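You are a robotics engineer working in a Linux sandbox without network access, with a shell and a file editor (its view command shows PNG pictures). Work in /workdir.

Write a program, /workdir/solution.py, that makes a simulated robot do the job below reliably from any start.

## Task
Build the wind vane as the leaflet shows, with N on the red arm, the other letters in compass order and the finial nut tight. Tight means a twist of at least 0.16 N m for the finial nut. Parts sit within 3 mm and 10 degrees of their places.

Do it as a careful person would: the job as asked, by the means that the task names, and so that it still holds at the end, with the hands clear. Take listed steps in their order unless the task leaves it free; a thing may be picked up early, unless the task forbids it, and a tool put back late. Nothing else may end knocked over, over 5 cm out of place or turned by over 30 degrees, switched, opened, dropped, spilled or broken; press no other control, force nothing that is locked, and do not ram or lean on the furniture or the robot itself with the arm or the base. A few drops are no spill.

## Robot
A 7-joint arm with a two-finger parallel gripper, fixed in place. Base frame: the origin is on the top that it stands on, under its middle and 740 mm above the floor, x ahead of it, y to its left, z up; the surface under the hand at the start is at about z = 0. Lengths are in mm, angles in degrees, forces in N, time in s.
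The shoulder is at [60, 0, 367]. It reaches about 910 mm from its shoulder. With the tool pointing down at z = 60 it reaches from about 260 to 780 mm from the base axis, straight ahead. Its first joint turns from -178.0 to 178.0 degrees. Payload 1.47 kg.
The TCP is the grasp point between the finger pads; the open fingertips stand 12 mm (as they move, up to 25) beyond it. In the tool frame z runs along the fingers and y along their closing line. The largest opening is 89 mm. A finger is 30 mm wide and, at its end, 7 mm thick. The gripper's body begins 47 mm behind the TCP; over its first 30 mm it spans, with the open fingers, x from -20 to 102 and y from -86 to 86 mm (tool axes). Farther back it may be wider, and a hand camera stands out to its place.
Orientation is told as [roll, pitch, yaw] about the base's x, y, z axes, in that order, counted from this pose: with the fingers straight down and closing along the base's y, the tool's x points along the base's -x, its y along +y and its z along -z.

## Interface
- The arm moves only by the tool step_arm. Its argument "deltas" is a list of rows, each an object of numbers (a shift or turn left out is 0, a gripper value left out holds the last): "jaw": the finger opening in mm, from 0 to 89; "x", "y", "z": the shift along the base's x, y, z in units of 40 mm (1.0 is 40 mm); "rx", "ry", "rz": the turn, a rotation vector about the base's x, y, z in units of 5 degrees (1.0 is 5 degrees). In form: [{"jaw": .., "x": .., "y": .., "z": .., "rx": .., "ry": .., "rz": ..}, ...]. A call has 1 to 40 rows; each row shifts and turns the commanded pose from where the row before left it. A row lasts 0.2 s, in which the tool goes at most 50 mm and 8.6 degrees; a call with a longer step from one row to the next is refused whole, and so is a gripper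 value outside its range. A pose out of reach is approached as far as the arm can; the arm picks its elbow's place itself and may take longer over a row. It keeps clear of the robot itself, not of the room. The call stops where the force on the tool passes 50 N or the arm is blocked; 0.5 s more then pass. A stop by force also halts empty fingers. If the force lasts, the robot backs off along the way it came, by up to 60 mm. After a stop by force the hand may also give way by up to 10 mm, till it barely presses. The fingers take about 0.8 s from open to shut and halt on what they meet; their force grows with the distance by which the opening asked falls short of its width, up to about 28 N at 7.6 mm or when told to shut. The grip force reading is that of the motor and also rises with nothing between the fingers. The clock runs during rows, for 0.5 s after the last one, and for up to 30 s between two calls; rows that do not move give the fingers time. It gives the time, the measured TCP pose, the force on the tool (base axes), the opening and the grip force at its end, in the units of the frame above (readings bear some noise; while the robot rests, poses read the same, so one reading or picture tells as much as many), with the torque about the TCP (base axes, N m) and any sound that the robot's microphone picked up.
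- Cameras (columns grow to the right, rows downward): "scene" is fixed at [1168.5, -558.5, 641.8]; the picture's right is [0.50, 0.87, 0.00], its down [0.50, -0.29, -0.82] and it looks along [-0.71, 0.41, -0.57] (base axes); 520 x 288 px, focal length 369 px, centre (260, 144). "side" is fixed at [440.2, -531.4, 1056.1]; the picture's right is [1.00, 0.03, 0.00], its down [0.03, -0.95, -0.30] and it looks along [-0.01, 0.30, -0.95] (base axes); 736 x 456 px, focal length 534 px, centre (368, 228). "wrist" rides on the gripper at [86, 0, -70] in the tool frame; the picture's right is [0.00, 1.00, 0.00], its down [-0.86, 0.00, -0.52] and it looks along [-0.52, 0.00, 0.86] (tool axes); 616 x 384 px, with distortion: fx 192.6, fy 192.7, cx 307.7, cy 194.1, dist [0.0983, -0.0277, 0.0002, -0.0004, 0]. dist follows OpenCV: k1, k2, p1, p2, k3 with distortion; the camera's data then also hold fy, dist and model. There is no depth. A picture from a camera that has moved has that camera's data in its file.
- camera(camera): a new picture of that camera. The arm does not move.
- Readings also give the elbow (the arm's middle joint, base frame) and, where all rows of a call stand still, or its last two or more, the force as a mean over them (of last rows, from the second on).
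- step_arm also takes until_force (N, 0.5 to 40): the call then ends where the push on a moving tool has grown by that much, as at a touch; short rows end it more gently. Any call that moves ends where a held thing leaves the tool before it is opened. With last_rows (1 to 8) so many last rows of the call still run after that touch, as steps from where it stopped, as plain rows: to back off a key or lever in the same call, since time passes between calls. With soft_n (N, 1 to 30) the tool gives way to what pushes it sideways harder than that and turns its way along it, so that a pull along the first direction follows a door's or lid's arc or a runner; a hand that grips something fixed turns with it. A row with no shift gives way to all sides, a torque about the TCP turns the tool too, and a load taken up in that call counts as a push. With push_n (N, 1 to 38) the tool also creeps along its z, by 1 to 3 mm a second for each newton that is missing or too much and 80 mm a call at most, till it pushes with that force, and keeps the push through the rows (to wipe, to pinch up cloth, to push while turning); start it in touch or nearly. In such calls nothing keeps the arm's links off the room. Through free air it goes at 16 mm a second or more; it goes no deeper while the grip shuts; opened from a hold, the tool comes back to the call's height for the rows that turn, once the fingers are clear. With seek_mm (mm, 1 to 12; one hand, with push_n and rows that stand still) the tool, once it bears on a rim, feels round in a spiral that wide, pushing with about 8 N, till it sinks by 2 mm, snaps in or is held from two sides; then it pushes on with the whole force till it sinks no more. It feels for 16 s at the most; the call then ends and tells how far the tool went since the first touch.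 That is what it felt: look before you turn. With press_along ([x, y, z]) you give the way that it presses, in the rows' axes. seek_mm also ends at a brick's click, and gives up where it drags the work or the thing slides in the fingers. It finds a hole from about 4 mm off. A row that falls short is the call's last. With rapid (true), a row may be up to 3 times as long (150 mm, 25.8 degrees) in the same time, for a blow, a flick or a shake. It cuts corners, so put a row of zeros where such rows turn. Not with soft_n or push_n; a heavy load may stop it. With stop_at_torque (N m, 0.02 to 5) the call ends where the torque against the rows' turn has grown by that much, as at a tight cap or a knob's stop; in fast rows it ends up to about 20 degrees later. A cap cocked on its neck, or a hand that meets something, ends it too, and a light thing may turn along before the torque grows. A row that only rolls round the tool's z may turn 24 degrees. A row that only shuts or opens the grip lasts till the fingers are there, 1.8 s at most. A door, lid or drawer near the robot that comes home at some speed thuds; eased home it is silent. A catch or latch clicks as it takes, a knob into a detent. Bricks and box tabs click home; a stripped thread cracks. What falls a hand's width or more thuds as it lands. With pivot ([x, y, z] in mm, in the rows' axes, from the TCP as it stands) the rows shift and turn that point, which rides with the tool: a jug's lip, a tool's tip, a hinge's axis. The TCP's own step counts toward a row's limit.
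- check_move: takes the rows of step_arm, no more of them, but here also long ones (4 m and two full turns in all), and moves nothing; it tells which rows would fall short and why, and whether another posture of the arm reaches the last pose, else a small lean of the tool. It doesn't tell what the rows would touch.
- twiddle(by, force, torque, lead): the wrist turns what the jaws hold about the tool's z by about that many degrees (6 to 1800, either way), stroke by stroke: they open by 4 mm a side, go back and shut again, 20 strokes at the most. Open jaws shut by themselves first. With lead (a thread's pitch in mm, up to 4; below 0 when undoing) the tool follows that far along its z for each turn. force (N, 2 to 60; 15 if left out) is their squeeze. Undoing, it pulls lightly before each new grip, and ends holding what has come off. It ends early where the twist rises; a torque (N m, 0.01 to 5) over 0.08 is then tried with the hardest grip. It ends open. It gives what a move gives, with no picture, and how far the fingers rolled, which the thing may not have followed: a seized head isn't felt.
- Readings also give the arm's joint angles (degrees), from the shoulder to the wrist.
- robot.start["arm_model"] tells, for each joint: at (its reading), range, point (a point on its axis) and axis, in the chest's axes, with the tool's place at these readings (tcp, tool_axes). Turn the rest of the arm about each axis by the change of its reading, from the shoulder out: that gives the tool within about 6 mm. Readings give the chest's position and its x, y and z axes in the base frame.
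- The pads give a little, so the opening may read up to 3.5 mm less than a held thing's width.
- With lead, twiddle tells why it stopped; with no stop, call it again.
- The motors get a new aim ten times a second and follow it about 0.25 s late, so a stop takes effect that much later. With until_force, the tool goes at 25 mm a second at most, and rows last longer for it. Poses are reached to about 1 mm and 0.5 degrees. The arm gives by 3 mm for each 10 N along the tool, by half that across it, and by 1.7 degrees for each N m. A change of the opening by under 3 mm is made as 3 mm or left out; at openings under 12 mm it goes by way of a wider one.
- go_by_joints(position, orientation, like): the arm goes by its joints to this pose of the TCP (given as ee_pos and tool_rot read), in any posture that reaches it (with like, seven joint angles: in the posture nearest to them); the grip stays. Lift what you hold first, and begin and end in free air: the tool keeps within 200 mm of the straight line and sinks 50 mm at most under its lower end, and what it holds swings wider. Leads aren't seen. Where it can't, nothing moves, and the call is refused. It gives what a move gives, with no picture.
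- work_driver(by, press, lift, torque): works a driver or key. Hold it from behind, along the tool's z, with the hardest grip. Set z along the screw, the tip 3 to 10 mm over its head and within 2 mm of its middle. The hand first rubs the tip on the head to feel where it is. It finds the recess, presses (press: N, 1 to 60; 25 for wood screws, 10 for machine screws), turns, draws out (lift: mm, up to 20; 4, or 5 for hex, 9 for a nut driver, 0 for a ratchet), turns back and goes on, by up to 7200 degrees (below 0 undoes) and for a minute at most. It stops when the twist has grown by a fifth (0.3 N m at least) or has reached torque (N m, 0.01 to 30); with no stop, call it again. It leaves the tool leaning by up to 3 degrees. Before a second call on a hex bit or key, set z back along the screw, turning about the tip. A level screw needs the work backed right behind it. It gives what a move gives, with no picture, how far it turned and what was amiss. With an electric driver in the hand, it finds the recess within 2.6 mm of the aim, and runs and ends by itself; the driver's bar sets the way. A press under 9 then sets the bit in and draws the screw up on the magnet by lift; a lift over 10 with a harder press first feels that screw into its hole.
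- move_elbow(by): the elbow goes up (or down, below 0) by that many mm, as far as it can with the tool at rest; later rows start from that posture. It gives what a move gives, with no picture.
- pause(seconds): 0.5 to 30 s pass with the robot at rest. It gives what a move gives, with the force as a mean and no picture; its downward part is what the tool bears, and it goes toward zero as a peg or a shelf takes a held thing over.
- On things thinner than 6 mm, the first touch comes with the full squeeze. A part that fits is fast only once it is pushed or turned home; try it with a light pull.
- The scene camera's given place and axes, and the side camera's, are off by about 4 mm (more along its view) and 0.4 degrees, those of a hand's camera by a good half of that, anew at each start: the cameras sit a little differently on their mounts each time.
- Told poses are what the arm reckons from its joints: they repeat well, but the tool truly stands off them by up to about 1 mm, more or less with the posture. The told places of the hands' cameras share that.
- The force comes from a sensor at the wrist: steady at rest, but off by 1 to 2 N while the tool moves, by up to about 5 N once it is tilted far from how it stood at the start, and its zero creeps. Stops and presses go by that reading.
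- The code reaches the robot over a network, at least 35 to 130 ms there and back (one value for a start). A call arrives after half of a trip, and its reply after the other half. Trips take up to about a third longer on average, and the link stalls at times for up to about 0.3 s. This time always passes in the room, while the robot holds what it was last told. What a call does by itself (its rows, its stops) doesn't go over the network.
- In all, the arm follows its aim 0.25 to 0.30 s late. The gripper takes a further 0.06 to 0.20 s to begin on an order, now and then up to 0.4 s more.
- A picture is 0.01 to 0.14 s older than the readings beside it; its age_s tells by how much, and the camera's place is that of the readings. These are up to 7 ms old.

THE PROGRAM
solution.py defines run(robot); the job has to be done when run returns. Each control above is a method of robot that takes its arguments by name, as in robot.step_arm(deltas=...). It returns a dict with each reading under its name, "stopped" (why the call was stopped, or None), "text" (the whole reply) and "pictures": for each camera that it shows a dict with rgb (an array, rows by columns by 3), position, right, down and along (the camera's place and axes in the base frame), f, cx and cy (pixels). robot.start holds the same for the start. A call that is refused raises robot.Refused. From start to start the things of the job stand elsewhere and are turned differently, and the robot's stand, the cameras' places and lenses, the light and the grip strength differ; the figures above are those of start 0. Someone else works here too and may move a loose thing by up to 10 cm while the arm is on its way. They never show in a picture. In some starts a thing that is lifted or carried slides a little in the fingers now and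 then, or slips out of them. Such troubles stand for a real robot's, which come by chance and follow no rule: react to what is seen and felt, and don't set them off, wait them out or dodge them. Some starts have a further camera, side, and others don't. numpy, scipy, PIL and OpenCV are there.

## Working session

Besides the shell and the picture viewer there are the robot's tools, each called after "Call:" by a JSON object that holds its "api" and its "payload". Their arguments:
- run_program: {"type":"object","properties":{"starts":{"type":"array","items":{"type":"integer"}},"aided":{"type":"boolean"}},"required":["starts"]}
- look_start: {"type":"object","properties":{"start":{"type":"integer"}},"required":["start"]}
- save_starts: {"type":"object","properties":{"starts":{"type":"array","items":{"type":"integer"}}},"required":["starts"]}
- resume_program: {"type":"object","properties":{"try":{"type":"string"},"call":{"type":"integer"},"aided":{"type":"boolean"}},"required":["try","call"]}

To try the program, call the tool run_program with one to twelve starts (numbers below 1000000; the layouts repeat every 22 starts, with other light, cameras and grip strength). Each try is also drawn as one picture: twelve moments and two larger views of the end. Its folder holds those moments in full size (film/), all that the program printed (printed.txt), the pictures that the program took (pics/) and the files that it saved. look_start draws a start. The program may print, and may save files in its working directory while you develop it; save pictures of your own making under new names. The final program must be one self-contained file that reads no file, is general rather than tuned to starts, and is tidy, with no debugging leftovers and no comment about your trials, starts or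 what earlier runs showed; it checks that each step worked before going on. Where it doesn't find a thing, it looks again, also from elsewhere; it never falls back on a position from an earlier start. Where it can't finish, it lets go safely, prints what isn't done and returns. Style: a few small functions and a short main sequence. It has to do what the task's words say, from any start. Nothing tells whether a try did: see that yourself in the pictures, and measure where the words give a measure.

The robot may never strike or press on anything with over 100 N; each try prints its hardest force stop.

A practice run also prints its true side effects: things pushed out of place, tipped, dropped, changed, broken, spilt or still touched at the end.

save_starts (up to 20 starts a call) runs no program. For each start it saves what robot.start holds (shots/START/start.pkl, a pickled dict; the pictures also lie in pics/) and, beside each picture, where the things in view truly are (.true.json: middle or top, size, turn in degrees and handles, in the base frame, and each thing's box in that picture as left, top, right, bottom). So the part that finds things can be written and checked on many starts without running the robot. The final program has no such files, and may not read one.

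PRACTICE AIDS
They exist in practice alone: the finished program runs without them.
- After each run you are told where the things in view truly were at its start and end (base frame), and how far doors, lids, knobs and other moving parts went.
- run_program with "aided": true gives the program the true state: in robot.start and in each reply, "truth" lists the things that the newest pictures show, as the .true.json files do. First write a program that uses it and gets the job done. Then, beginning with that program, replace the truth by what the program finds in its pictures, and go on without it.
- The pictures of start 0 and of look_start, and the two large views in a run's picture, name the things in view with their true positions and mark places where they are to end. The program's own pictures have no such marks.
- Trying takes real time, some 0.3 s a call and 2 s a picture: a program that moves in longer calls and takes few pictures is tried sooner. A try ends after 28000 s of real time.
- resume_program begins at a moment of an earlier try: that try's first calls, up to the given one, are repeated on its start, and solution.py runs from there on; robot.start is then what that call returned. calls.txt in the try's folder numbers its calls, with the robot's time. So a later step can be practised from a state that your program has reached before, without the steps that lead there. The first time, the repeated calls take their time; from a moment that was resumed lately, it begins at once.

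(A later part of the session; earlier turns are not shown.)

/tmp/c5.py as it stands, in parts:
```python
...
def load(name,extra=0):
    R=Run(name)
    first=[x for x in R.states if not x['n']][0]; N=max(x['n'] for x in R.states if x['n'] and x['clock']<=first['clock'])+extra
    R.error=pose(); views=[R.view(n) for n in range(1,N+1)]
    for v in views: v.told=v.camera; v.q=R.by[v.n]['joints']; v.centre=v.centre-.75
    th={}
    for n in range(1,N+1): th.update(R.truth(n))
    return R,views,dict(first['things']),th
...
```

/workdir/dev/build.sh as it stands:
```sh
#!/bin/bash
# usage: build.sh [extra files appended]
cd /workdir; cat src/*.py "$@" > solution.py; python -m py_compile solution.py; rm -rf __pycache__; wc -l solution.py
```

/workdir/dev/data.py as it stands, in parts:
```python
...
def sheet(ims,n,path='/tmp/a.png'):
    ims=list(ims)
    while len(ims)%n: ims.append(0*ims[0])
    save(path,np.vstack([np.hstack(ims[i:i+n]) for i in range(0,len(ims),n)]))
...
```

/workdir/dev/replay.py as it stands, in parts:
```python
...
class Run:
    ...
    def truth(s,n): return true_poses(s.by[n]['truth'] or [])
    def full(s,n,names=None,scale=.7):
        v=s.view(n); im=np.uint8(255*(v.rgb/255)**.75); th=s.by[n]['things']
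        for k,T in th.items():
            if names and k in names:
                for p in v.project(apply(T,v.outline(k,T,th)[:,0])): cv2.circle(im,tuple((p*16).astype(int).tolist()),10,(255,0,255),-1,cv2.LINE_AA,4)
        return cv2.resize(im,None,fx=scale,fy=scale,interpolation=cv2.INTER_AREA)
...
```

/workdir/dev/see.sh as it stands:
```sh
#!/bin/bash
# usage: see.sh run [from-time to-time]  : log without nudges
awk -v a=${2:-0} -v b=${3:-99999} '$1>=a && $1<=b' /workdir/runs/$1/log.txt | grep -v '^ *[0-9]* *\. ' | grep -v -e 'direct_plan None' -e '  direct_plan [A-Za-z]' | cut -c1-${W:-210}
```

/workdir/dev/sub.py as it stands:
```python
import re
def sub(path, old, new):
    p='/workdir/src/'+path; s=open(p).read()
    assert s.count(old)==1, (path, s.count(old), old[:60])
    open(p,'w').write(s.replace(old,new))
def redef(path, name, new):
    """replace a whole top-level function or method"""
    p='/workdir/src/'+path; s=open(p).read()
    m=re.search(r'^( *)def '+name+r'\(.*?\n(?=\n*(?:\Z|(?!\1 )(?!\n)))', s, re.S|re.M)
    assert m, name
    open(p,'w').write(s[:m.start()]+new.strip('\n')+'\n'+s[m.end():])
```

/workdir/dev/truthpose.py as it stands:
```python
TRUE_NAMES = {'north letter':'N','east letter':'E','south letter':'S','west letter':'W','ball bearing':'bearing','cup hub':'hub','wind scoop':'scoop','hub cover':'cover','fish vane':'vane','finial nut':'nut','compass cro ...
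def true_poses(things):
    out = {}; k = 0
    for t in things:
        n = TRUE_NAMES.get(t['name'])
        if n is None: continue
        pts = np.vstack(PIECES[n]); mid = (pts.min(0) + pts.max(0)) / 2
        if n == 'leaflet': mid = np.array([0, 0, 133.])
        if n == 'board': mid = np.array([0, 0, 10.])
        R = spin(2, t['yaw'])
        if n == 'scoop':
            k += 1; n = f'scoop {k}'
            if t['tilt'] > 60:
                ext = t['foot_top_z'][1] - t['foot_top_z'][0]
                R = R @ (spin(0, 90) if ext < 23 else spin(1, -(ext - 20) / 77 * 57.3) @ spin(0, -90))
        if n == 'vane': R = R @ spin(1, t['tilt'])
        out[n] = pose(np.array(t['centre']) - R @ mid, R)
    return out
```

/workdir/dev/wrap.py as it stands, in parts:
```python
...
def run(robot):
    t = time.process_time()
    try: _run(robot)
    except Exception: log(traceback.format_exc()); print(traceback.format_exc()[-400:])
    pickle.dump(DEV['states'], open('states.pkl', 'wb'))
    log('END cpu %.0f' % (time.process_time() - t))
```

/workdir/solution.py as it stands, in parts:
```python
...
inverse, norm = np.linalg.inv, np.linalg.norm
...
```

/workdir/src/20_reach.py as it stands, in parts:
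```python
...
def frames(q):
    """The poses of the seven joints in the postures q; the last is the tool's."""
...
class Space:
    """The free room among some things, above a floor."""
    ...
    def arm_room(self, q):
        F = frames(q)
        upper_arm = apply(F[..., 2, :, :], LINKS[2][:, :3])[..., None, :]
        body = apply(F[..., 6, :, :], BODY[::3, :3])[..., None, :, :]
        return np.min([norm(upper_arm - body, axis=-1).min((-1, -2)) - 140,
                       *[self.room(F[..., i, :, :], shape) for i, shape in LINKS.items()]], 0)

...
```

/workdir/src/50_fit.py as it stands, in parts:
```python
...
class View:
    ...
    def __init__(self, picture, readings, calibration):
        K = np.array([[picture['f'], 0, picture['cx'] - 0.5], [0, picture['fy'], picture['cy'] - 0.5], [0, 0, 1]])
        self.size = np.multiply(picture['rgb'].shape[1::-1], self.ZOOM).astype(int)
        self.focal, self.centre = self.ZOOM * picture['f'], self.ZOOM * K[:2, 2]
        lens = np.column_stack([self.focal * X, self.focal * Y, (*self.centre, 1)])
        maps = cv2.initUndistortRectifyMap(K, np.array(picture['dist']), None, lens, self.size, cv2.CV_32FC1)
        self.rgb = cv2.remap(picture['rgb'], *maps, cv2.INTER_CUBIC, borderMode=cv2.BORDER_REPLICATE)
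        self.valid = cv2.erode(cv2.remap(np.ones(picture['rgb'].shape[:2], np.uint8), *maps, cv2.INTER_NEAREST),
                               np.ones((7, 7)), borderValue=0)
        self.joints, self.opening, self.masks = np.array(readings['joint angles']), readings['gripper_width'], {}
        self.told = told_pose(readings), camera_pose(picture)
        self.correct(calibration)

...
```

Call:
{"api": "run_program", "payload": {"starts": [4,11,2,7], "aided": true}}

```text
start 4: the program ran to its end; ended at 0 s after 0 calls; force stops 0; side effects: none; picture: runs/027_start4/film.png
truly, at the start (base frame, mm): north letter middle [650.0, 354.0, 27.0], turned 2.0 degrees; east letter middle [598.0, 483.0, 27.0], turned 133.0 degrees; south letter middle [491.0, 523.0, 27.0], turned -99.0 degrees; west letter middle [684.0, 401.0, 27.0], turned -60.0 degrees; ball bearing middle [425.0, 101.0, 5.0], turned 6.0 degrees; cup hub middle [582.0, 558.0, 11.0], turned 114.0 degrees; wind scoop middle [290.0, -3.0, 9.0], turned 146.0 degrees; wind scoop middle [306.0, 102.0, 30.0], turned 170.0 degrees; wind scoop middle [208.0, 45.0, 9.0], turned -137.0 degrees; hub cover middle [452.0, 27.0, 15.0], turned -79.0 degrees; fish vane middle [287.0, 347.0, 32.0], turned 42.0 degrees; finial nut middle [284.0, 262.0, 14.0], turned 68.0 degrees; cup board middle [256.0, 134.0, 10.0], turned -128.0 degrees; leaflet middle [755.0, 64.0, 133.0], turned -136.0 degrees; compass cross middle [484.0, 293.0, 73.0], turned -135.0 degrees
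truly, at the end (base frame, mm): north letter middle [650.0, 354.0, 27.0], turned 2.0 degrees; east letter middle [598.0, 483.0, 27.0], turned 133.0 degrees; south letter middle [491.0, 523.0, 27.0], turned -99.0 degrees; west letter middle [684.0, 401.0, 27.0], turned -60.0 degrees; ball bearing middle [425.0, 101.0, 5.0], turned 6.0 degrees; cup hub middle [582.0, 558.0, 11.0], turned 114.0 degrees; wind scoop middle [290.0, -3.0, 9.0], turned 146.0 degrees; wind scoop middle [306.0, 102.0, 30.0], turned 170.0 degrees; wind scoop middle [208.0, 45.0, 9.0], turned -137.0 degrees; hub cover middle [452.0, 27.0, 15.0], turned -79.0 degrees; fish vane middle [287.0, 347.0, 32.0], turned 42.0 degrees; finial nut middle [284.0, 262.0, 14.0], turned 68.0 degrees; cup board middle [256.0, 134.0, 10.0], turned -128.0 degrees; leaflet middle [755.0, 64.0, 133.0], turned -136.0 degrees; compass cross middle [484.0, 293.0, 73.0], turned -135.0 degrees
        ~~~~^^^^^^^^^^^^^^^^^^^^^^^^^^^^^^^^^^^^^
  File "solution.py", line 211, in warp
    return frames(q + offsets)[6] @ inverse(frames(q)[6])
                                            ~~~~~~^^^
  File "solution.py", line 204, in frames
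    R = R @ spin(2 - i % 2, q[..., i] + 180 * (i == 6))
                            ~^^^^^^^^
TypeError: list indices must be integers or slices, not tuple

start 11: the program ran to its end; ended at 0 s after 0 calls; force stops 0; side effects: none; picture: runs/027_start11/film.png
truly, at the start (base frame, mm): north letter middle [249.0, -140.0, 27.0], turned 115.0 degrees; east letter middle [112.0, -195.0, 27.0], turned -89.0 degrees; south letter middle [313.0, -122.0, 27.0], turned 119.0 degrees; west letter middle [215.0, -78.0, 27.0], turned -61.0 degrees; ball bearing middle [196.0, 128.0, 5.0], turned -9.0 degrees; cup hub middle [220.0, -205.0, 11.0], turned 109.0 degrees; wind scoop middle [716.0, 153.0, 10.0], turned 72.0 degrees; wind scoop middle [300.0, 139.0, 15.0], turned 26.0 degrees; wind scoop middle [533.0, 226.0, 30.0], turned -114.0 degrees; hub cover middle [509.0, 329.0, 15.0], turned -39.0 degrees; fish vane middle [371.0, -230.0, 20.0], turned 51.0 degrees; finial nut middle [576.0, 398.0, 14.0], turned -166.0 degrees; leaflet middle [249.0, 366.0, 133.0], turned 69.0 degrees; compass cross middle [364.0, 60.0, 73.0], turned 45.0 degrees
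truly, at the end (base frame, mm): north letter middle [249.0, -140.0, 27.0], turned 115.0 degrees; east letter middle [112.0, -195.0, 27.0], turned -89.0 degrees; south letter middle [313.0, -122.0, 27.0], turned 119.0 degrees; west letter middle [215.0, -78.0, 27.0], turned -61.0 degrees; ball bearing middle [196.0, 128.0, 5.0], turned -9.0 degrees; cup hub middle [220.0, -205.0, 11.0], turned 109.0 degrees; wind scoop middle [716.0, 153.0, 10.0], turned 72.0 degrees; wind scoop middle [300.0, 139.0, 15.0], turned 26.0 degrees; wind scoop middle [533.0, 226.0, 30.0], turned -114.0 degrees; hub cover middle [509.0, 329.0, 15.0], turned -39.0 degrees; fish vane middle [371.0, -230.0, 20.0], turned 51.0 degrees; finial nut middle [576.0, 398.0, 14.0], turned -166.0 degrees; leaflet middle [249.0, 366.0, 133.0], turned 69.0 degrees; compass cross middle [364.0, 60.0, 73.0], turned 45.0 degrees
        ~~~~^^^^^^^^^^^^^^^^^^^^^^^^^^^^^^^^^^^^^
  File "solution.py", line 211, in warp
    return frames(q + offsets)[6] @ inverse(frames(q)[6])
                                            ~~~~~~^^^
  File "solution.py", line 204, in frames
    R = R @ spin(2 - i % 2, q[..., i] + 180 * (i == 6))
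                            ~^^^^^^^^
TypeError: list indices must be integers or slices, not tuple

start 2: the program ran to its end; ended at 0 s after 0 calls; force stops 0; side effects: none; picture: runs/027_start2/film.png
truly, at the start (base frame, mm): north letter middle [664.0, -315.0, 27.0], turned -137.0 degrees; east letter middle [464.0, -387.0, 27.0], turned -56.0 degrees; south letter middle [767.0, -461.0, 27.0], turned 47.0 degrees; west letter middle [759.0, -182.0, 27.0], turned -152.0 degrees; ball bearing middle [691.0, -446.0, 5.0], turned 106.0 degrees; cup hub middle [745.0, -332.0, 11.0], turned 14.0 degrees; wind scoop middle [293.0, 57.0, 16.0], turned -131.0 degrees; wind scoop middle [376.0, -69.0, 9.0], turned 55.0 degrees; wind scoop middle [332.0, -290.0, 9.0], turned 170.0 degrees; hub cover middle [194.0, -117.0, 15.0], turned -65.0 degrees; fish vane middle [521.0, 35.0, 20.0], turned 152.0 degrees; finial nut middle [379.0, 143.0, 14.0], turned -63.0 degrees; cup board middle [313.0, -17.0, 10.0], turned 127.0 degrees; vane rest middle [627.0, -82.0, 12.0], turned 135.0 degrees; compass cross middle [506.0, -201.0, 73.0], turned 135.0 degrees
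truly, at the end (base frame, mm): north letter middle [664.0, -315.0, 27.0], turned -137.0 degrees; east letter middle [464.0, -387.0, 27.0], turned -56.0 degrees; south letter middle [767.0, -461.0, 27.0], turned 47.0 degrees; west letter middle [759.0, -182.0, 27.0], turned -152.0 degrees; ball bearing middle [691.0, -446.0, 5.0], turned 106.0 degrees; cup hub middle [745.0, -332.0, 11.0], turned 14.0 degrees; wind scoop middle [293.0, 57.0, 16.0], turned -131.0 degrees; wind scoop middle [376.0, -69.0, 9.0], turned 55.0 degrees; wind scoop middle [332.0, -290.0, 9.0], turned 170.0 degrees; hub cover middle [194.0, -117.0, 15.0], turned -65.0 degrees; fish vane middle [521.0, 35.0, 20.0], turned 152.0 degrees; finial nut middle [379.0, 143.0, 14.0], turned -63.0 degrees; cup board middle [313.0, -17.0, 10.0], turned 127.0 degrees; vane rest middle [627.0, -82.0, 12.0], turned 135.0 degrees; compass cross middle [506.0, -201.0, 73.0], turned 135.0 degrees
        ~~~~^^^^^^^^^^^^^^^^^^^^^^^^^^^^^^^^^^^^^
  File "solution.py", line 211, in warp
    return frames(q + offsets)[6] @ inverse(frames(q)[6])
                                            ~~~~~~^^^
  File "solution.py", line 204, in frames
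    R = R @ spin(2 - i % 2, q[..., i] + 180 * (i == 6))
                            ~^^^^^^^^
TypeError: list indices must be integers or slices, not tuple

start 7: the program ran to its end; ended at 0 s after 0 calls; force stops 0; side effects: none; picture: runs/027_start7/film.png
truly, at the start (base frame, mm): north letter middle [255.0, 147.0, 27.0], turned -179.0 degrees; east letter middle [376.0, 298.0, 27.0], turned -79.0 degrees; south letter middle [452.0, -27.0, 27.0], turned -43.0 degrees; west letter middle [404.0, -86.0, 27.0], turned -59.0 degrees; ball bearing middle [316.0, 101.0, 5.0], turned 65.0 degrees; cup hub middle [291.0, -44.0, 11.0], turned 121.0 degrees; wind scoop middle [598.0, 444.0, 9.0], turned 59.0 degrees; wind scoop middle [655.0, 388.0, 14.0], turned 61.0 degrees; wind scoop middle [695.0, 138.0, 9.0], turned 129.0 degrees; hub cover middle [541.0, 601.0, 15.0], turned -54.0 degrees; fish vane middle [585.0, 52.0, 32.0], turned 45.0 degrees; finial nut middle [550.0, 464.0, 14.0], turned -75.0 degrees; leaflet middle [232.0, 400.0, 133.0], turned 37.0 degrees; compass cross middle [470.0, 166.0, 73.0], turned 45.0 degrees; cup board middle [656.0, 302.0, 10.0], turned 40.0 degrees
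truly, at the end (base frame, mm): north letter middle [255.0, 147.0, 27.0], turned -179.0 degrees; east letter middle [376.0, 298.0, 27.0], turned -79.0 degrees; south letter middle [452.0, -27.0, 27.0], turned -43.0 degrees; west letter middle [404.0, -86.0, 27.0], turned -59.0 degrees; ball bearing middle [316.0, 101.0, 5.0], turned 65.0 degrees; cup hub middle [291.0, -44.0, 11.0], turned 121.0 degrees; wind scoop middle [598.0, 444.0, 9.0], turned 59.0 degrees; wind scoop middle [655.0, 388.0, 14.0], turned 61.0 degrees; wind scoop middle [695.0, 138.0, 9.0], turned 129.0 degrees; hub cover middle [541.0, 601.0, 15.0], turned -54.0 degrees; fish vane middle [585.0, 52.0, 32.0], turned 45.0 degrees; finial nut middle [550.0, 464.0, 14.0], turned -75.0 degrees; leaflet middle [232.0, 400.0, 133.0], turned 37.0 degrees; compass cross middle [470.0, 166.0, 73.0], turned 45.0 degrees; cup board middle [656.0, 302.0, 10.0], turned 40.0 degrees
        ~~~~^^^^^^^^^^^^^^^^^^^^^^^^^^^^^^^^^^^^^
  File "solution.py", line 211, in warp
    return frames(q + offsets)[6] @ inverse(frames(q)[6])
                                            ~~~~~~^^^
  File "solution.py", line 204, in frames
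    R = R @ spin(2 - i % 2, q[..., i] + 180 * (i == 6))
                            ~^^^^^^^^
TypeError: list indices must be integers or slices, not tuple
```

```bash
cd /workdir; python - <<'E'
exec(open('/workdir/dev/sub.py').read())
sub('20_reach.py',"frames(q + offsets)[6] @ inverse(frames(q)[6])","frames(q + offsets)[6] @ inverse(frames(np.array(q))[6])")
sub('50_fit.py',"np.array(readings['joint angles'])","np.array(readings['joint angles'])")
E
dev/build.sh dev/truthpose.py dev/wrap.py; cat > dev/smoke.py <<'E'
# runs the start of solution.py against a kinematic stand-in that replays pictures; only catches plain errors
import pickle,sys,os; os.chdir('/tmp')
exec(open('/workdir/solution.py').read())
class Bot:
    class Refused(Exception): pass
    def __init__(s): s.start=pickle.load(open('/workdir/shots/0/start.pkl','rb')); s.r=dict(s.start,stopped=None); s.n=0; s.start['stopped']=None
    def step_arm(s,**k): return s.r
    def go_by_joints(s,position,orientation,like):
        s.n+=1
        if s.n>40: raise SystemExit('smoke ok')
        s.r=dict(s.r,ee_pos=position,tool_rot=orientation,**{'joint angles':like}); return s.r
    def camera(s,camera): return s.start
run(Bot())
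E
OMP_NUM_THREADS=1 python dev/smoke.py; tail -5 /tmp/log.txt | cut -c1-200
```

```text
1749 solution.py
    0   -> search cover 0.54 ? cover 0.54 ? cover 0.52 ? 4s
    0   -> search bearing 1.13 ? bearing 1.13 ? bearing 1.12 ? 2s
    0   discovered board ? | scoop 1 ? | scoop 2 ? | scoop 3 ? | vane ? | nut ? | W ? | S ? | E ? | hub ? | cover ? | bearing ? |
    0  advance N
    0   find_again Nsmoke ok
```

Call:
{"api": "run_program", "payload": {"starts": [4,11,2,7], "aided": true}}

```text
start 4: the program ran to its end; ended at 616 s after 372 calls; force stops 0; side effects: none; picture: runs/028_start4/film.png
truly, at the start (base frame, mm): north letter middle [650.0, 354.0, 27.0], turned 2.0 degrees; east letter middle [598.0, 483.0, 27.0], turned 133.0 degrees; south letter middle [491.0, 523.0, 27.0], turned -99.0 degrees; west letter middle [684.0, 401.0, 27.0], turned -60.0 degrees; ball bearing middle [425.0, 101.0, 5.0], turned 6.0 degrees; cup hub middle [582.0, 558.0, 11.0], turned 114.0 degrees; wind scoop middle [290.0, -3.0, 9.0], turned 146.0 degrees; wind scoop middle [306.0, 102.0, 30.0], turned 170.0 degrees; wind scoop middle [208.0, 45.0, 9.0], turned -137.0 degrees; hub cover middle [452.0, 27.0, 15.0], turned -79.0 degrees; fish vane middle [287.0, 347.0, 32.0], turned 42.0 degrees; finial nut middle [284.0, 262.0, 14.0], turned 68.0 degrees; cup board middle [256.0, 134.0, 10.0], turned -128.0 degrees; leaflet middle [755.0, 64.0, 133.0], turned -136.0 degrees; compass cross middle [484.0, 293.0, 73.0], turned -135.0 degrees
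truly, at the end (base frame, mm): north letter middle [559.0, 219.0, 41.0], turned -135.0 degrees; east letter middle [411.0, 219.0, 41.0], turned -135.0 degrees; south letter middle [491.0, 523.0, 27.0], turned -99.0 degrees; west letter middle [694.0, 407.0, 29.0], turned -61.0 degrees; ball bearing middle [425.0, 101.0, 5.0], turned 6.0 degrees; cup hub middle [582.0, 558.0, 11.0], turned 114.0 degrees; wind scoop middle [290.0, -3.0, 9.0], turned 146.0 degrees; wind scoop middle [306.0, 102.0, 30.0], turned 170.0 degrees; wind scoop middle [208.0, 45.0, 9.0], turned -137.0 degrees; hub cover middle [452.0, 27.0, 15.0], turned -79.0 degrees; fish vane middle [287.0, 347.0, 32.0], turned 42.0 degrees; finial nut middle [284.0, 262.0, 14.0], turned 68.0 degrees; leaflet middle [783.0, 230.0, 48.0], turned -117.0 degrees; compass cross middle [484.0, 293.0, 73.0], turned -135.0 degrees; tape measure middle [1124.0, 389.0, 33.0], turned -123.0 degrees; vane rest middle [306.0, 389.0, 12.0], turned -133.0 degrees
N: the held thing left the tool; the commanded pose is now the measured one
N: it is not where it was
W: it is not where it was
W: it is not where it was
W: it is not where it was
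W: it is not where it was
W: it is not where it was
W: it is not where it was
W: it is not where it was
W: it is not where it was
W: it is not where it was
W: it is not where it was
Not done: W, S, bearing, hub, scoop 1, scoop 2, scoop 3, cover, vane, nut

start 11: the program ran to its end; ended at 1774 s after 1041 calls; force stops 0; side effects: none; picture: runs/028_start11/film.png
truly, at the start (base frame, mm): north letter middle [249.0, -140.0, 27.0], turned 115.0 degrees; east letter middle [112.0, -195.0, 27.0], turned -89.0 degrees; south letter middle [313.0, -122.0, 27.0], turned 119.0 degrees; west letter middle [215.0, -78.0, 27.0], turned -61.0 degrees; ball bearing middle [196.0, 128.0, 5.0], turned -9.0 degrees; cup hub middle [220.0, -205.0, 11.0], turned 109.0 degrees; wind scoop middle [716.0, 153.0, 10.0], turned 72.0 degrees; wind scoop middle [300.0, 139.0, 15.0], turned 26.0 degrees; wind scoop middle [533.0, 226.0, 30.0], turned -114.0 degrees; hub cover middle [509.0, 329.0, 15.0], turned -39.0 degrees; fish vane middle [371.0, -230.0, 20.0], turned 51.0 degrees; finial nut middle [576.0, 398.0, 14.0], turned -166.0 degrees; leaflet middle [249.0, 366.0, 133.0], turned 69.0 degrees; compass cross middle [364.0, 60.0, 73.0], turned 45.0 degrees
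truly, at the end (base frame, mm): north letter middle [289.0, 134.0, 41.0], turned 46.0 degrees; east letter middle [438.0, 135.0, 41.0], turned 46.0 degrees; south letter middle [439.0, -13.0, 41.0], turned 45.0 degrees; west letter middle [290.0, -15.0, 41.0], turned -136.0 degrees; ball bearing middle [364.0, 60.0, 55.0], turned -83.0 degrees; cup hub middle [364.0, 60.0, 71.0], turned -74.0 degrees; wind scoop middle [400.0, 27.0, 85.0], turned -44.0 degrees; wind scoop middle [375.0, 107.0, 85.0], turned 75.0 degrees; wind scoop middle [318.0, 45.0, 85.0], turned -164.0 degrees; hub cover middle [364.0, 60.0, 97.0], turned -29.0 degrees; fish vane middle [356.0, 52.0, 132.0], turned 45.0 degrees; finial nut middle [364.0, 60.0, 149.0], turned 166.0 degrees; compass cross middle [364.0, 60.0, 73.0], turned 45.0 degrees; vane rest middle [448.0, -98.0, 12.0], turned 45.0 degrees; cup board middle [602.0, 210.0, 10.0], turned 69.0 degrees; leaflet middle [249.0, 366.0, 133.0], turned 69.0 degrees
scoop 3: no free way for the arm
nut: it does not get tight
nut: the held thing left the tool; the commanded pose is now the measured one
The wind vane is built.

start 2: the program ran to its end; ended at 882 s after 539 calls; force stops 0; side effects: none; picture: runs/028_start2/film.png
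truly, at the start (base frame, mm): north letter middle [664.0, -315.0, 27.0], turned -137.0 degrees; east letter middle [464.0, -387.0, 27.0], turned -56.0 degrees; south letter middle [767.0, -461.0, 27.0], turned 47.0 degrees; west letter middle [759.0, -182.0, 27.0], turned -152.0 degrees; ball bearing middle [691.0, -446.0, 5.0], turned 106.0 degrees; cup hub middle [745.0, -332.0, 11.0], turned 14.0 degrees; wind scoop middle [293.0, 57.0, 16.0], turned -131.0 degrees; wind scoop middle [376.0, -69.0, 9.0], turned 55.0 degrees; wind scoop middle [332.0, -290.0, 9.0], turned 170.0 degrees; hub cover middle [194.0, -117.0, 15.0], turned -65.0 degrees; fish vane middle [521.0, 35.0, 20.0], turned 152.0 degrees; finial nut middle [379.0, 143.0, 14.0], turned -63.0 degrees; cup board middle [313.0, -17.0, 10.0], turned 127.0 degrees; vane rest middle [627.0, -82.0, 12.0], turned 135.0 degrees; compass cross middle [506.0, -201.0, 73.0], turned 135.0 degrees
truly, at the end (base frame, mm): north letter middle [435.0, -287.0, 41.0], turned 142.0 degrees; east letter middle [417.0, -140.0, 41.0], turned 142.0 degrees; south letter middle [564.0, -123.0, 41.0], turned 142.0 degrees; west letter middle [582.0, -270.0, 41.0], turned 142.0 degrees; ball bearing middle [691.0, -446.0, 5.0], turned 106.0 degrees; cup hub middle [745.0, -332.0, 11.0], turned 14.0 degrees; wind scoop middle [293.0, 57.0, 16.0], turned -131.0 degrees; wind scoop middle [376.0, -69.0, 9.0], turned 55.0 degrees; wind scoop middle [332.0, -290.0, 9.0], turned 170.0 degrees; hub cover middle [194.0, -117.0, 15.0], turned -65.0 degrees; fish vane middle [521.0, 35.0, 20.0], turned 152.0 degrees; finial nut middle [379.0, 143.0, 14.0], turned -63.0 degrees; compass cross middle [499.0, -205.0, 73.0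], turned 142.0 degrees; leaflet middle [313.0, -477.0, 133.0], turned 130.0 degrees; vane rest middle [627.0, -82.0, 12.0], turned 135.0 degrees; tape measure middle [602.0, -841.0, 33.0], turned 147.0 degrees
E: it does not go on
S: the held thing left the tool; the commanded pose is now the measured one
bearing: the hand cannot get at it
bearing: the hand cannot get at it
bearing: the hand cannot get at it
bearing: the hand cannot get at it
bearing: the hand cannot get at it
bearing: the hand cannot get at it
bearing: the hand cannot get at it
bearing: the hand cannot get at it
bearing: the hand cannot get at it
bearing: the hand cannot get at it
Not done: bearing, hub, scoop 1, scoop 2, scoop 3, cover, vane, nut

start 7: the program ran to its end; ended at 1648 s after 939 calls; force stops 0; side effects: none; picture: runs/028_start7/film.png
truly, at the start (base frame, mm): north letter middle [255.0, 147.0, 27.0], turned -179.0 degrees; east letter middle [376.0, 298.0, 27.0], turned -79.0 degrees; south letter middle [452.0, -27.0, 27.0], turned -43.0 degrees; west letter middle [404.0, -86.0, 27.0], turned -59.0 degrees; ball bearing middle [316.0, 101.0, 5.0], turned 65.0 degrees; cup hub middle [291.0, -44.0, 11.0], turned 121.0 degrees; wind scoop middle [598.0, 444.0, 9.0], turned 59.0 degrees; wind scoop middle [655.0, 388.0, 14.0], turned 61.0 degrees; wind scoop middle [695.0, 138.0, 9.0], turned 129.0 degrees; hub cover middle [541.0, 601.0, 15.0], turned -54.0 degrees; fish vane middle [585.0, 52.0, 32.0], turned 45.0 degrees; finial nut middle [550.0, 464.0, 14.0], turned -75.0 degrees; leaflet middle [232.0, 400.0, 133.0], turned 37.0 degrees; compass cross middle [470.0, 166.0, 73.0], turned 45.0 degrees; cup board middle [656.0, 302.0, 10.0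], turned 40.0 degrees
truly, at the end (base frame, mm): north letter middle [395.0, 240.0, 41.0], turned 45.0 degrees; east letter middle [543.0, 241.0, 41.0], turned 46.0 degrees; south letter middle [544.0, 93.0, 41.0], turned 46.0 degrees; west letter middle [396.0, 92.0, 41.0], turned -136.0 degrees; ball bearing middle [470.0, 166.0, 55.0], turned 150.0 degrees; cup hub middle [469.0, 166.0, 71.0], turned -79.0 degrees; wind scoop middle [502.0, 131.0, 85.0], turned -49.0 degrees; wind scoop middle [422.0, 155.0, 85.0], turned -169.0 degrees; wind scoop middle [483.0, 212.0, 86.0], turned 71.0 degrees; hub cover middle [470.0, 166.0, 97.0], turned 9.0 degrees; fish vane middle [462.0, 158.0, 132.0], turned 45.0 degrees; finial nut middle [470.0, 166.0, 148.0], turned 61.0 degrees; compass cross middle [470.0, 166.0, 73.0], turned 45.0 degrees; vane rest middle [584.0, 52.0, 12.0], turned 45.0 degrees; cup board middle [656.0, 302.0, 10.0], turned 40.0 degrees; leaflet middle [232.0, 400.0, 133.0], turned 37.0 degrees
E: it does not go on
E: it does not go on
The wind vane is built.
```

```bash
cd /workdir; W=200 dev/see.sh 028_start4 | grep -v -e '-> search' | head -90
```

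```text
    0  survey
    3   shut 0.0 F [ 0.1 -0.1  0.2] lean 0
   10   -> look views[1, 2, 3] 1s
   16   -> look views[4, 5] 0s
   24   -> look views[6, 7] 0s
   50   -> look views[8, 9, 10, 11, 12, 13, 14, 15] 2s
   70   -> look views[16, 17, 18, 19] 1s
   70   fit cross [1, 2, 3, 4, 5, 6, 7, 8, 9, 10, 11, 12, 13, 14, 15, 16, 17, 18, 19] share 0.60 moved [-0. -0.  0.] [ 0. -0. -0.] err[-0.   0.9  0.6][ 0.  0. -0.]
   70   CAL err[-0.   0.9  0.6][ 0.  0. -0.] [-0. -0.  0.  0.  0. -0.  1.] [ 1.1 -0.3 -9.7] [ 0.  -0.1 -0.1] clarity 0.99
   74   discovered board err[-0.9  1.  -0.4][ 0. -0. -0.] | rest err[-0.9  0.4  0. ][-0. -0.  0.] | nut err[-1.1  1.3  0.5]0.0 | scoop 1 err[-0.3  1.1 -0.6][-0. -4. -0.] | N err[-0.6  0.3  0.1][ 0. -0
   74  advance N
   74   inspect N
  120    -> look views[20, 21, 22] 1s
  120    fit W [20, 21, 22] share 0.62 moved [ 0.2 -0.6  0.2] [ 0.1 -0.1  0.6] err[-0.7 -0.2  0.5][ 0. -0.  0.]
  120   -> direct_plan Plan(Hold(w5 c0 skew0) lean 0 at [558.1 219.7  14.3] up [ 0. -0.  1.]) 1s
  120   pick N Hold(w5 c0 skew0)
  124    fit N [23] share 0.66 moved [-0.1 -0.3 -0.2] [-0.1  0.6 -0.3] err[-0.3 -0.2  0.1][0. 1. 0.]
  129    shut 5.0 F [0.8 0.4 0.3] lean 1
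  132   -> pick Hold(w5 c0 skew0) 0s
  132   slide_on N Plan(Hold(w5 c0 skew0) lean 0 at [558.1 219.7  14.3] up [ 0. -0.  1.])
  132    carry N Plan(Hold(w5 c0 skew0) lean 0 at [558.1 219.7  14.3] up [ 0. -0.  1.]) 21.5
  136      STOP the held thing left the tool; the commanded pose is now the measured one [662.9 255.9 141. ] [-1.3 -1.  -2.7] 0.0
  136     !! travel the held thing left the tool; the commanded pose is now the measured one
  136    !! carry the held thing left the tool; the commanded pose is now the measured one
  136   !! slide_on the held thing left the tool; the commanded pose is now the measured one
  136   let_go N Hold(w5 c0 skew0)
  138    lose N
  154   -> look views[24, 25] 1s
  154   fit cross [24, 25] share 0.57 moved [ 0.2 -0.1  0.1] [ 0. -0.  0.] err[0.2 0.8 0.7][0. 0. 0.]
  154  !! advance the held thing left the tool; the commanded pose is now the measured one
  154  advance N
  154   find_again N
  173    -> look views[26, 27, 28] 1s
  173    discovered N err[-0.6  1.2 -0.3][-119.  -49. -125.] |
  173   -> find_again True 2s
  173   inspect N
  189    -> look views[29, 30, 31] 1s
  189   staging_plan N
  189    -> direct_plan Plan(Hold(w5 c58 skew0) lean 30 at [558.3 219.6  14.4] up [ 0. -0.  1.]) 0s
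  189   -> staging_plan Plan(Hold(w18 c13 skew0) lean 18 at [544.3 127.3  15.4] up [-1. -0. -0.]) 1s
  189   pick N Hold(w18 c13 skew0)
  196    fit N [32] share 0.67 moved [ 0.  -0.5 -0.1] [-1.  -0.6  0.2] err[-0.5  0.2  0.2][118.  50. 125.]
  201    shut 18.2 F [0.2 0.8 0.3] lean 18
  204   -> pick Hold(w18 c13 skew0) 0s
  204   set_down N Plan(Hold(w18 c13 skew0) lean 18 at [544.3 127.3  15.4] up [-1. -0. -0.])
  204    carry N Plan(Hold(w18 c13 skew0) lean 18 at [544.3 127.3  15.4] up [-1. -0. -0.]) 20
  210    INHAND N 33 lean 19 camup 0.3 nominal err[-0.   0.  -0.2][ 118.   29. -117.] used err[-0.1  0.2 -0.2][ 118.   30. -118.] w 18.2
  211    lower 10
  220    -> lower True 0s
  220    release N Hold(w18 c13 skew0)
  224  advance N
  224   inspect N
  240    -> look views[34, 35, 36] 2s
  240    fit bearing [34, 35, 36] share 0.72 moved [0.  0.3 0.4] [-0.3  0.2 -0.1] err[-0.3  1.2  0.5]0.0
  240    fit cover [34, 35, 36] share 0.60 moved [-0.1  0.7  0.7] [ 0.   0.1 -1.2] err[-0.7  1.3  0.9]0.0
  240   -> direct_plan Plan(Hold(w5 c58 skew0) lean 30 at [558.3 219.6  14.4] up [ 0. -0.  1.]) 0s
  240   pick N Hold(w5 c58 skew0)
  256    fit N [37] share 0.08 moved [0.1 0.9 0. ] [-0.1 -0.2  0.3] err[ 3.5 -1.2  0.5][ 118.   33. -118.]
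  256   !! pick it is not where it was
  256  !! advance it is not where it was
  256  advance N
  256   inspect N
  275    -> look views[38, 39, 40] 2s
  275    fit bearing [38, 39, 40] share 0.70 moved [ 0.6 -0.6  0.1] [ 0.7 -0.3  0. ] err[0.3 0.6 0.6]0.0
  275    fit cover [38, 39, 40] share 0.61 moved [ 0.7 -0.3  0.5] [-0.1 -0.3 -0.9] err[0.  1.  1.5]0.0
  275   -> direct_plan Plan(Hold(w5 c58 skew0) lean 30 at [558.3 219.6  14.4] up [ 0. -0.  1.]) 0s
  275   pick N Hold(w5 c58 skew0)
  285    fit N [41] share 0.67 moved [-0.7 -1.1 -0.6] [-0.3 -0.   0.1] err[-0.9 -0.5 -0.1][ 127.   18. -126.]
  290    shut 5.0 F [ 0.8  1.1 -0.1] lean 61
  293   -> pick Hold(w5 c58 skew0) 1s
  293   slide_on N Plan(Hold(w5 c58 skew0) lean 30 at [558.3 219.6  14.4] up [ 0. -0.  1.])
  293    carry N Plan(Hold(w5 c58 skew0) lean 30 at [558.3 219.6  14.4] up [ 0. -0.  1.]) 21.5
  300    INHAND N 42 lean 30 camup -0.5 nominal err[-0.5 -0.6  2.5][-0.  0. -0.] used err[-0.3  0.   0.6][ 0.  1. -1.] w 5.0
  300    fit cross [42] share 0.53 moved [-1.3 -0.4 -0.9] [ 0.1  0.1 -0.1] err[-1.1  0.4 -0.2][ 0.  0. -0.]
  302    lower 6
  318    -> lower True 0s
  318    release N Hold(w5 c58 skew0)
  322    confirm N
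  332     -> look views[43, 44] 1s
  332     fit cross [43, 44] share 0.55 moved [1.1 0.4 0.1] [ 0.  -0.2 -0.1] err[-0.   0.8 -0.1][ 0.  0. -0.]
  332     fit N [43, 44] share 0.46 moved [0.  0.1 0.2] [-0.   0.2  1.2] err[-1.1  0.5 -0.3][0. 0. 1.]
  332  advance E
  332   inspect E
  348    -> look views[45, 46, 47] 1s
  348    fit hub [45, 46, 47] share 0.51 moved [ 0.2 -0.9 -0.3] [ 0.4 -0.   0.3] err[-0.6  0.3 -0.2][ 0. -0.]
  348   -> direct_plan Plan(Hold(w30 c20 skew0) lean 10 at [409.4 220.   13.8] up [-0. -0.  1.]) 1s
  348   pick E Hold(w30 c20 skew0)
  355    fit E [48] share 0.51 moved [ 0.2 -0.2 -0.3] [0.2 0.3 0.2] err[ 0.1 -0.8 -0. ][0. 0. 1.]
  360    shut 30.0 F [-0.1  0.5  0. ] lean 10
  363   -> pick Hold(w30 c20 skew0) 0s
```

View /workdir/runs/028_start4/film.png

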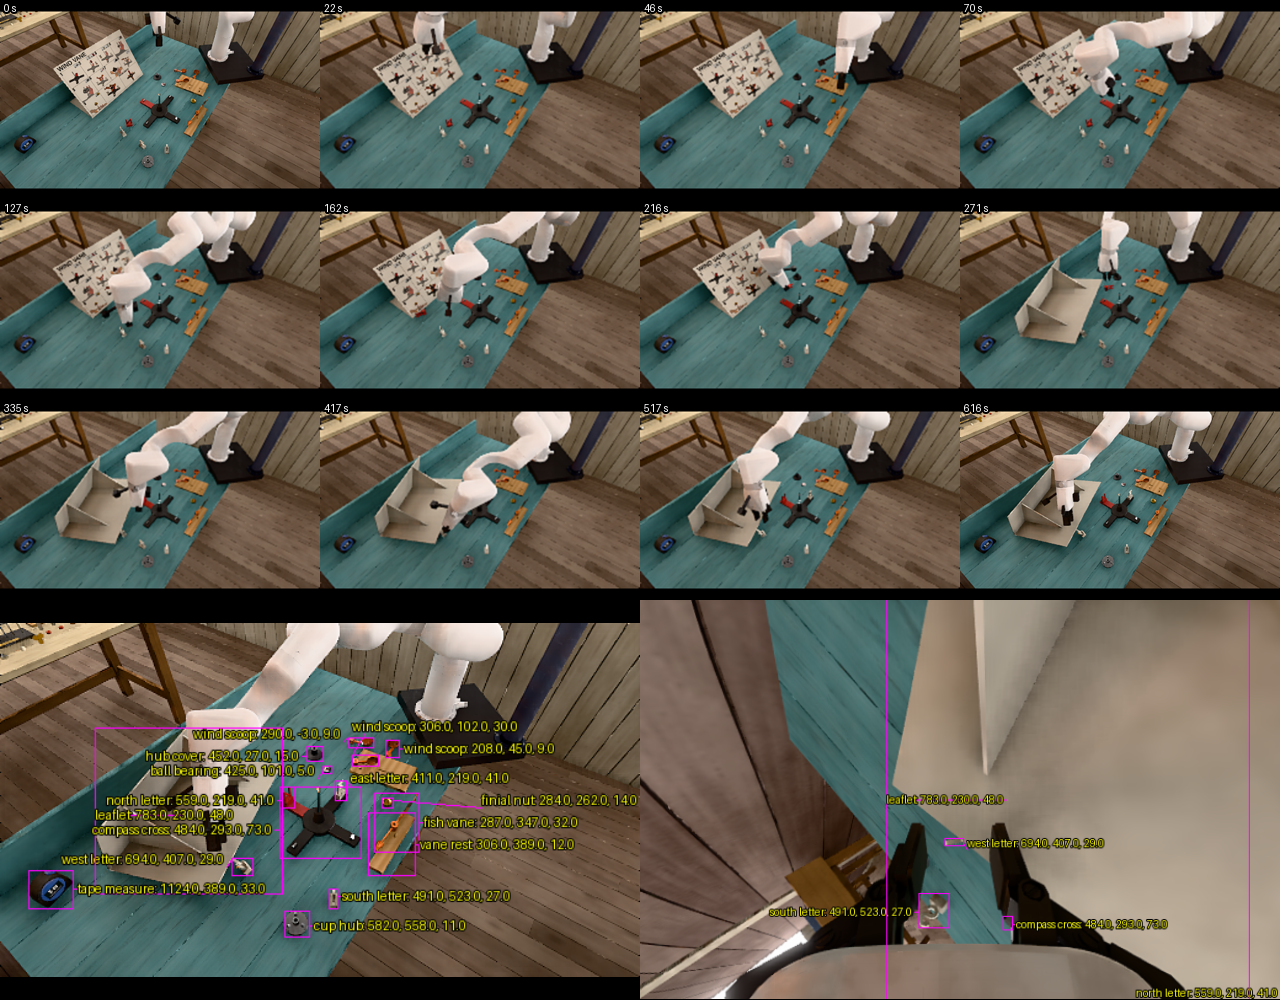

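```bash
cd /workdir; grep -E ' 2[45][0-9]\.[0-9] s' runs/028_start4/calls.txt; cat > /tmp/a1.py <<'E'
exec(open('/workdir/dev/replay.py').read())
R=Run('028_start4')
th=R.by[36]['things']; print([t for t in R.by[5]['truth'] if t['name']=='leaflet'])
for n in range(1,39):
    t=R.truth(n)
    if 'leaflet' in t and n>30: print(n,t['leaflet'][:3,3])
print(th['leaflet'].round(1))
L=inverse(th['leaflet'])
for n in (34,35,36,37,38):
    q=R.by[n]['joints']; F=frames(q); print(n,q,'leaflet room',Space({'leaflet':th['leaflet']}).arm_room(q), 'wrist in leaflet frame',(L@F[4])[:3,3],'elbow',(L@F[3])[:3,3],'tcp',(L@F[6])[:3,3])
sheet([R.full(n,['leaflet'],.55) for n in (5,36,37,38)],2)
E
OMP_NUM_THREADS=1 python /tmp/a1.py
```

```text
136 240.0 s camera
137 242.4 s step_arm
138 248.9 s go_by_joints
139 251.1 s go_by_joints
140 256.3 s go_by_joints
141 256.4 s camera
142 259.3 s go_by_joints
[]
31 [755.  64.   0.]
32 [755.  64.   0.]
33 [755.  64.   0.]
34 [755.  64.   0.]
35 [755.  64.   0.]
36 [755.  64.   0.]
37 [630. 244. -63.]
38 [764. 226. -84.]
[[ -0.7   0.7   0.  756.7]
 [ -0.7  -0.7  -0.   58.7]
 [ -0.   -0.    1.   -0.8]
 [  0.    0.    0.    1. ]]
34 [ 60.38  38.18 -41.78 118.33  17.51  41.46 -87.53] leaflet room 20.0 wrist in leaflet frame [ 127.27 -295.12  341.89] elbow [ 322.84 -475.47  571.1 ] tcp [ 119.36 -210.38   98.08]
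35 [ 49.48  37.88 -50.78 125.73 -96.59 -29.24 -76.83] leaflet room 20.0 wrist in leaflet frame [ 229.49 -183.85  344.19] elbow [ 327.35 -428.55  576.26] tcp [ 127.02 -205.98  108.19]
36 [  17.38   61.98  -23.48   70.03 -140.99  -67.74 -117.13] leaflet room 20.0 wrist in leaflet frame [ 87.5  -62.97 312.68] elbow [ 295.78 -303.41  461.42] tcp [ 116.65 -202.41   97.28]
37 [-51.22  85.38  36.82 151.63 -23.09 -75.84 -66.33] leaflet room 20.0 wrist in leaflet frame [ 373.17 -384.34  141.98] elbow [ 535.12 -152.31  349.94] tcp [ 185.4  -231.85   51.58]
38 [-35.72  54.58  63.02 112.83 -66.79  70.06 -39.73] leaflet room 20.0 wrist in leaflet frame [ 137.36 -220.49  353.43] elbow [ 447.44 -209.78  517.91] tcp [ 121.65 -203.95   96.2 ]
```

View /tmp/a.png

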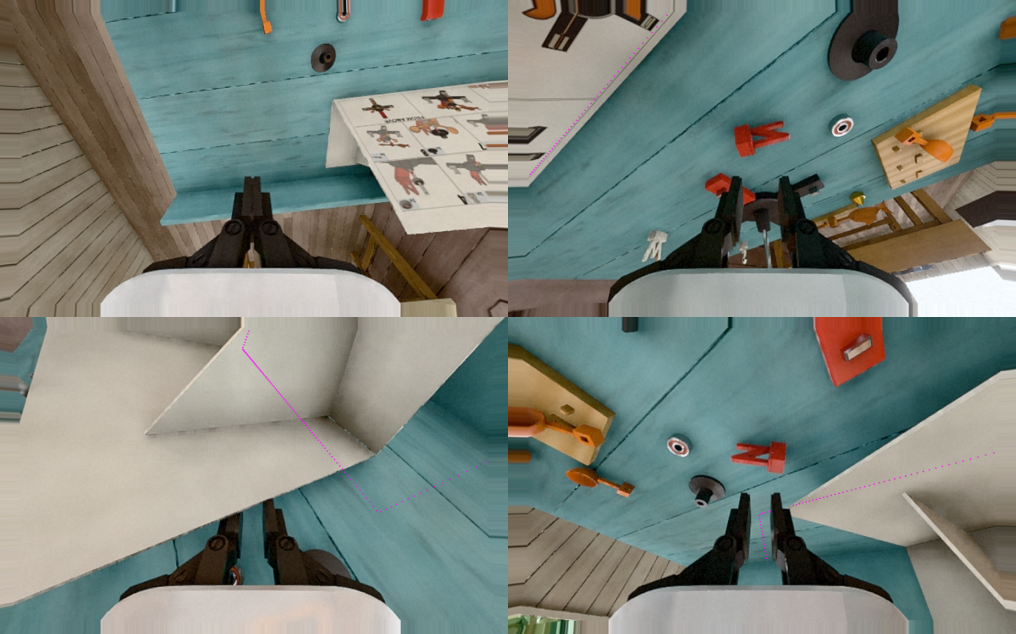

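```bash
cd /workdir; python - <<'E'
import numpy as np,glob
for f in sorted(glob.glob('runs/02[68]_*/calls.txt')):
    L=[l.split() for l in open(f) if l[0].isdigit()]
    d=[(float(b[1])-float(a[1]),float(b[1])) for a,b in zip(L,L[1:]) if a[3]==b[3]=='go_by_joints']
    x=np.array([a for a,_ in d]); print(f,len(x),np.percentile(x,[5,50,90,97]).round(1),[(round(a,1),int(t)) for a,t in d if a>3.1])
E
W=200 dev/see.sh 028_start2 | grep -v -e '-> search' -e '-> look' | sed -n '18,75p'
```

```text
runs/026_start11/calls.txt 112 [1.5 1.9 2.3 2.5] [(3.2, 499)]
runs/026_start18/calls.txt 130 [1.2 2.  2.4 2.5] []
runs/026_start2/calls.txt 90 [1.3 1.9 2.4 2.6] []
runs/026_start4/calls.txt 98 [1.4 2.1 2.4 2.6] []
runs/028_start11/calls.txt 218 [1.1 1.9 2.4 2.6] []
runs/028_start2/calls.txt 143 [1.  2.  2.5 2.9] [(3.2, 781), (3.1, 827)]
runs/028_start4/calls.txt 103 [1.4 2.1 2.5 2.9] [(5.2, 256)]
runs/028_start7/calls.txt 150 [1.3 2.  2.3 2.5] [(3.2, 876)]
  134    lower 6
  154    -> lower True 0s
  154    release N Hold(w5 c0 skew0)
  157    confirm N
  169     fit cross [23, 24] share 0.59 moved [-0.1 -0.6  0.4] [-0.1 -0.  -0.2] err[-0.2 -1.4 -0.7][-0.  0. -0.]
  169     fit N [23, 24] share 0.48 moved [ 0.2  0.2 -0.2] [-0.1  0.4 -0.4] err[-0.4 -0.3 -0.8][-0.  0. -0.]
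  169  advance E
  169   inspect E
  184   -> direct_plan Plan(Hold(w5 c0 skew0) lean 0 at [ 431.7 -128.1   13.3] up [-0.  0.  1.]) 1s
  184   pick E Hold(w5 c0 skew0)
  189    fit E [28] share 0.58 moved [-0.2  0.4 -0.3] [ 0.2 -0.1  1.7] err[ 0.1 -0.  -1. ][ 0. -0. -1.]
  193    shut 4.8 F [-0.1  0.  -0.3] lean 0
  196   -> pick Hold(w5 c0 skew0) 0s
  196   slide_on E Plan(Hold(w5 c0 skew0) lean 0 at [ 431.7 -128.1   13.3] up [-0.  0.  1.])
  196    carry E Plan(Hold(w5 c0 skew0) lean 0 at [ 431.7 -128.1   13.3] up [-0.  0.  1.]) 21.5
  202    INHAND E 29 lean 1 camup -0.0 nominal err[-0.8 -1.8 22.7][-0. -1. -0.] used err[-1.  -1.6 22.5][ 1.  0. -0.] w 5.2
  202    fit cross [29] share 0.58 moved [-1.8 -0.9 -0.7] [ 0.  -0.   1.9] err[ 0.  -0.3 -1.3][-0. -0. -0.]
  203    STOP stopped in row 3: the force on the tool changed by as much as was asked; the commanded pose now lies on the row's line, as far along as the tool got [ 435.1 -125.7   83. ] [0.8 2.2 0.5] 
  204    lower 6
  212    -> lower False 0s
  214    lower 6
  220    -> lower False 0s
  222    lower 6
  230    -> lower False 0s
  232    lower 6
  238    -> lower False 0s
  240    lower 6
  248    -> lower False 0s
  250    lower 6
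  256    -> lower False 0s
  258    lower 6
  266    -> lower False 0s
  267    lower 6
  274    -> lower False 0s
  276    lower 6
  284    -> lower False 0s
  286   !! slide_on it does not go on
  286   let_go E Hold(w5 c0 skew0)
  287    parking_plan E Hold(w5 c0 skew0)
  287    -> parking_plan Plan(Hold(w5 c0 skew0) lean 0 at [ 326.7 -187.6    0. ] up [0. 0. 1.]) 0s
  287    set_down E Plan(Hold(w5 c0 skew0) lean 0 at [ 326.7 -187.6    0. ] up [0. 0. 1.])
  287     carry E Plan(Hold(w5 c0 skew0) lean 0 at [ 326.7 -187.6    0. ] up [0. 0. 1.]) 20
  293     INHAND E 30 lean 1 camup 0.0 nominal err[-1.1 -0.1 24.3][-0. -1.  0.] used err[-1.2 -1.  24.4][-0.  1. -0.] w 4.8
  294     lower 10
  303     -> lower False 0s
  303     release E Hold(w5 c0 skew0)
  318   fit cross [31, 32] share 0.26 moved [-1.4  0.5 -0.8] [-0.1 -0.   2.8] err[ 3.6  2.2 -2.1][-0. -0. -2.]
  318   follow_cross
  336  !! advance it does not go on
  336  advance E
  336   inspect E
  348   -> direct_plan Plan(Hold(w5 c0 skew0) lean 0 at [ 417.1 -140.    13.3] up [0. 0. 1.]) 1s
  348   pick E Hold(w5 c0 skew0)
  357    fit E [39] share 0.57 moved [ 0.4  0.  -0.3] [ 0.1  0.4 -0.1] err[ 0.7 -0.3 -0.2][0. 0. 0.]
  362    shut 4.8 F [ 0.1 -0.2  0.2] lean 0
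  365   -> pick Hold(w5 c0 skew0) 0s
  365   slide_on E Plan(Hold(w5 c0 skew0) lean 0 at [ 417.1 -140.    13.3] up [0. 0. 1.])
  365    carry E Plan(Hold(w5 c0 skew0) lean 0 at [ 417.1 -140.    13.3] up [0. 0. 1.]) 21.5
```

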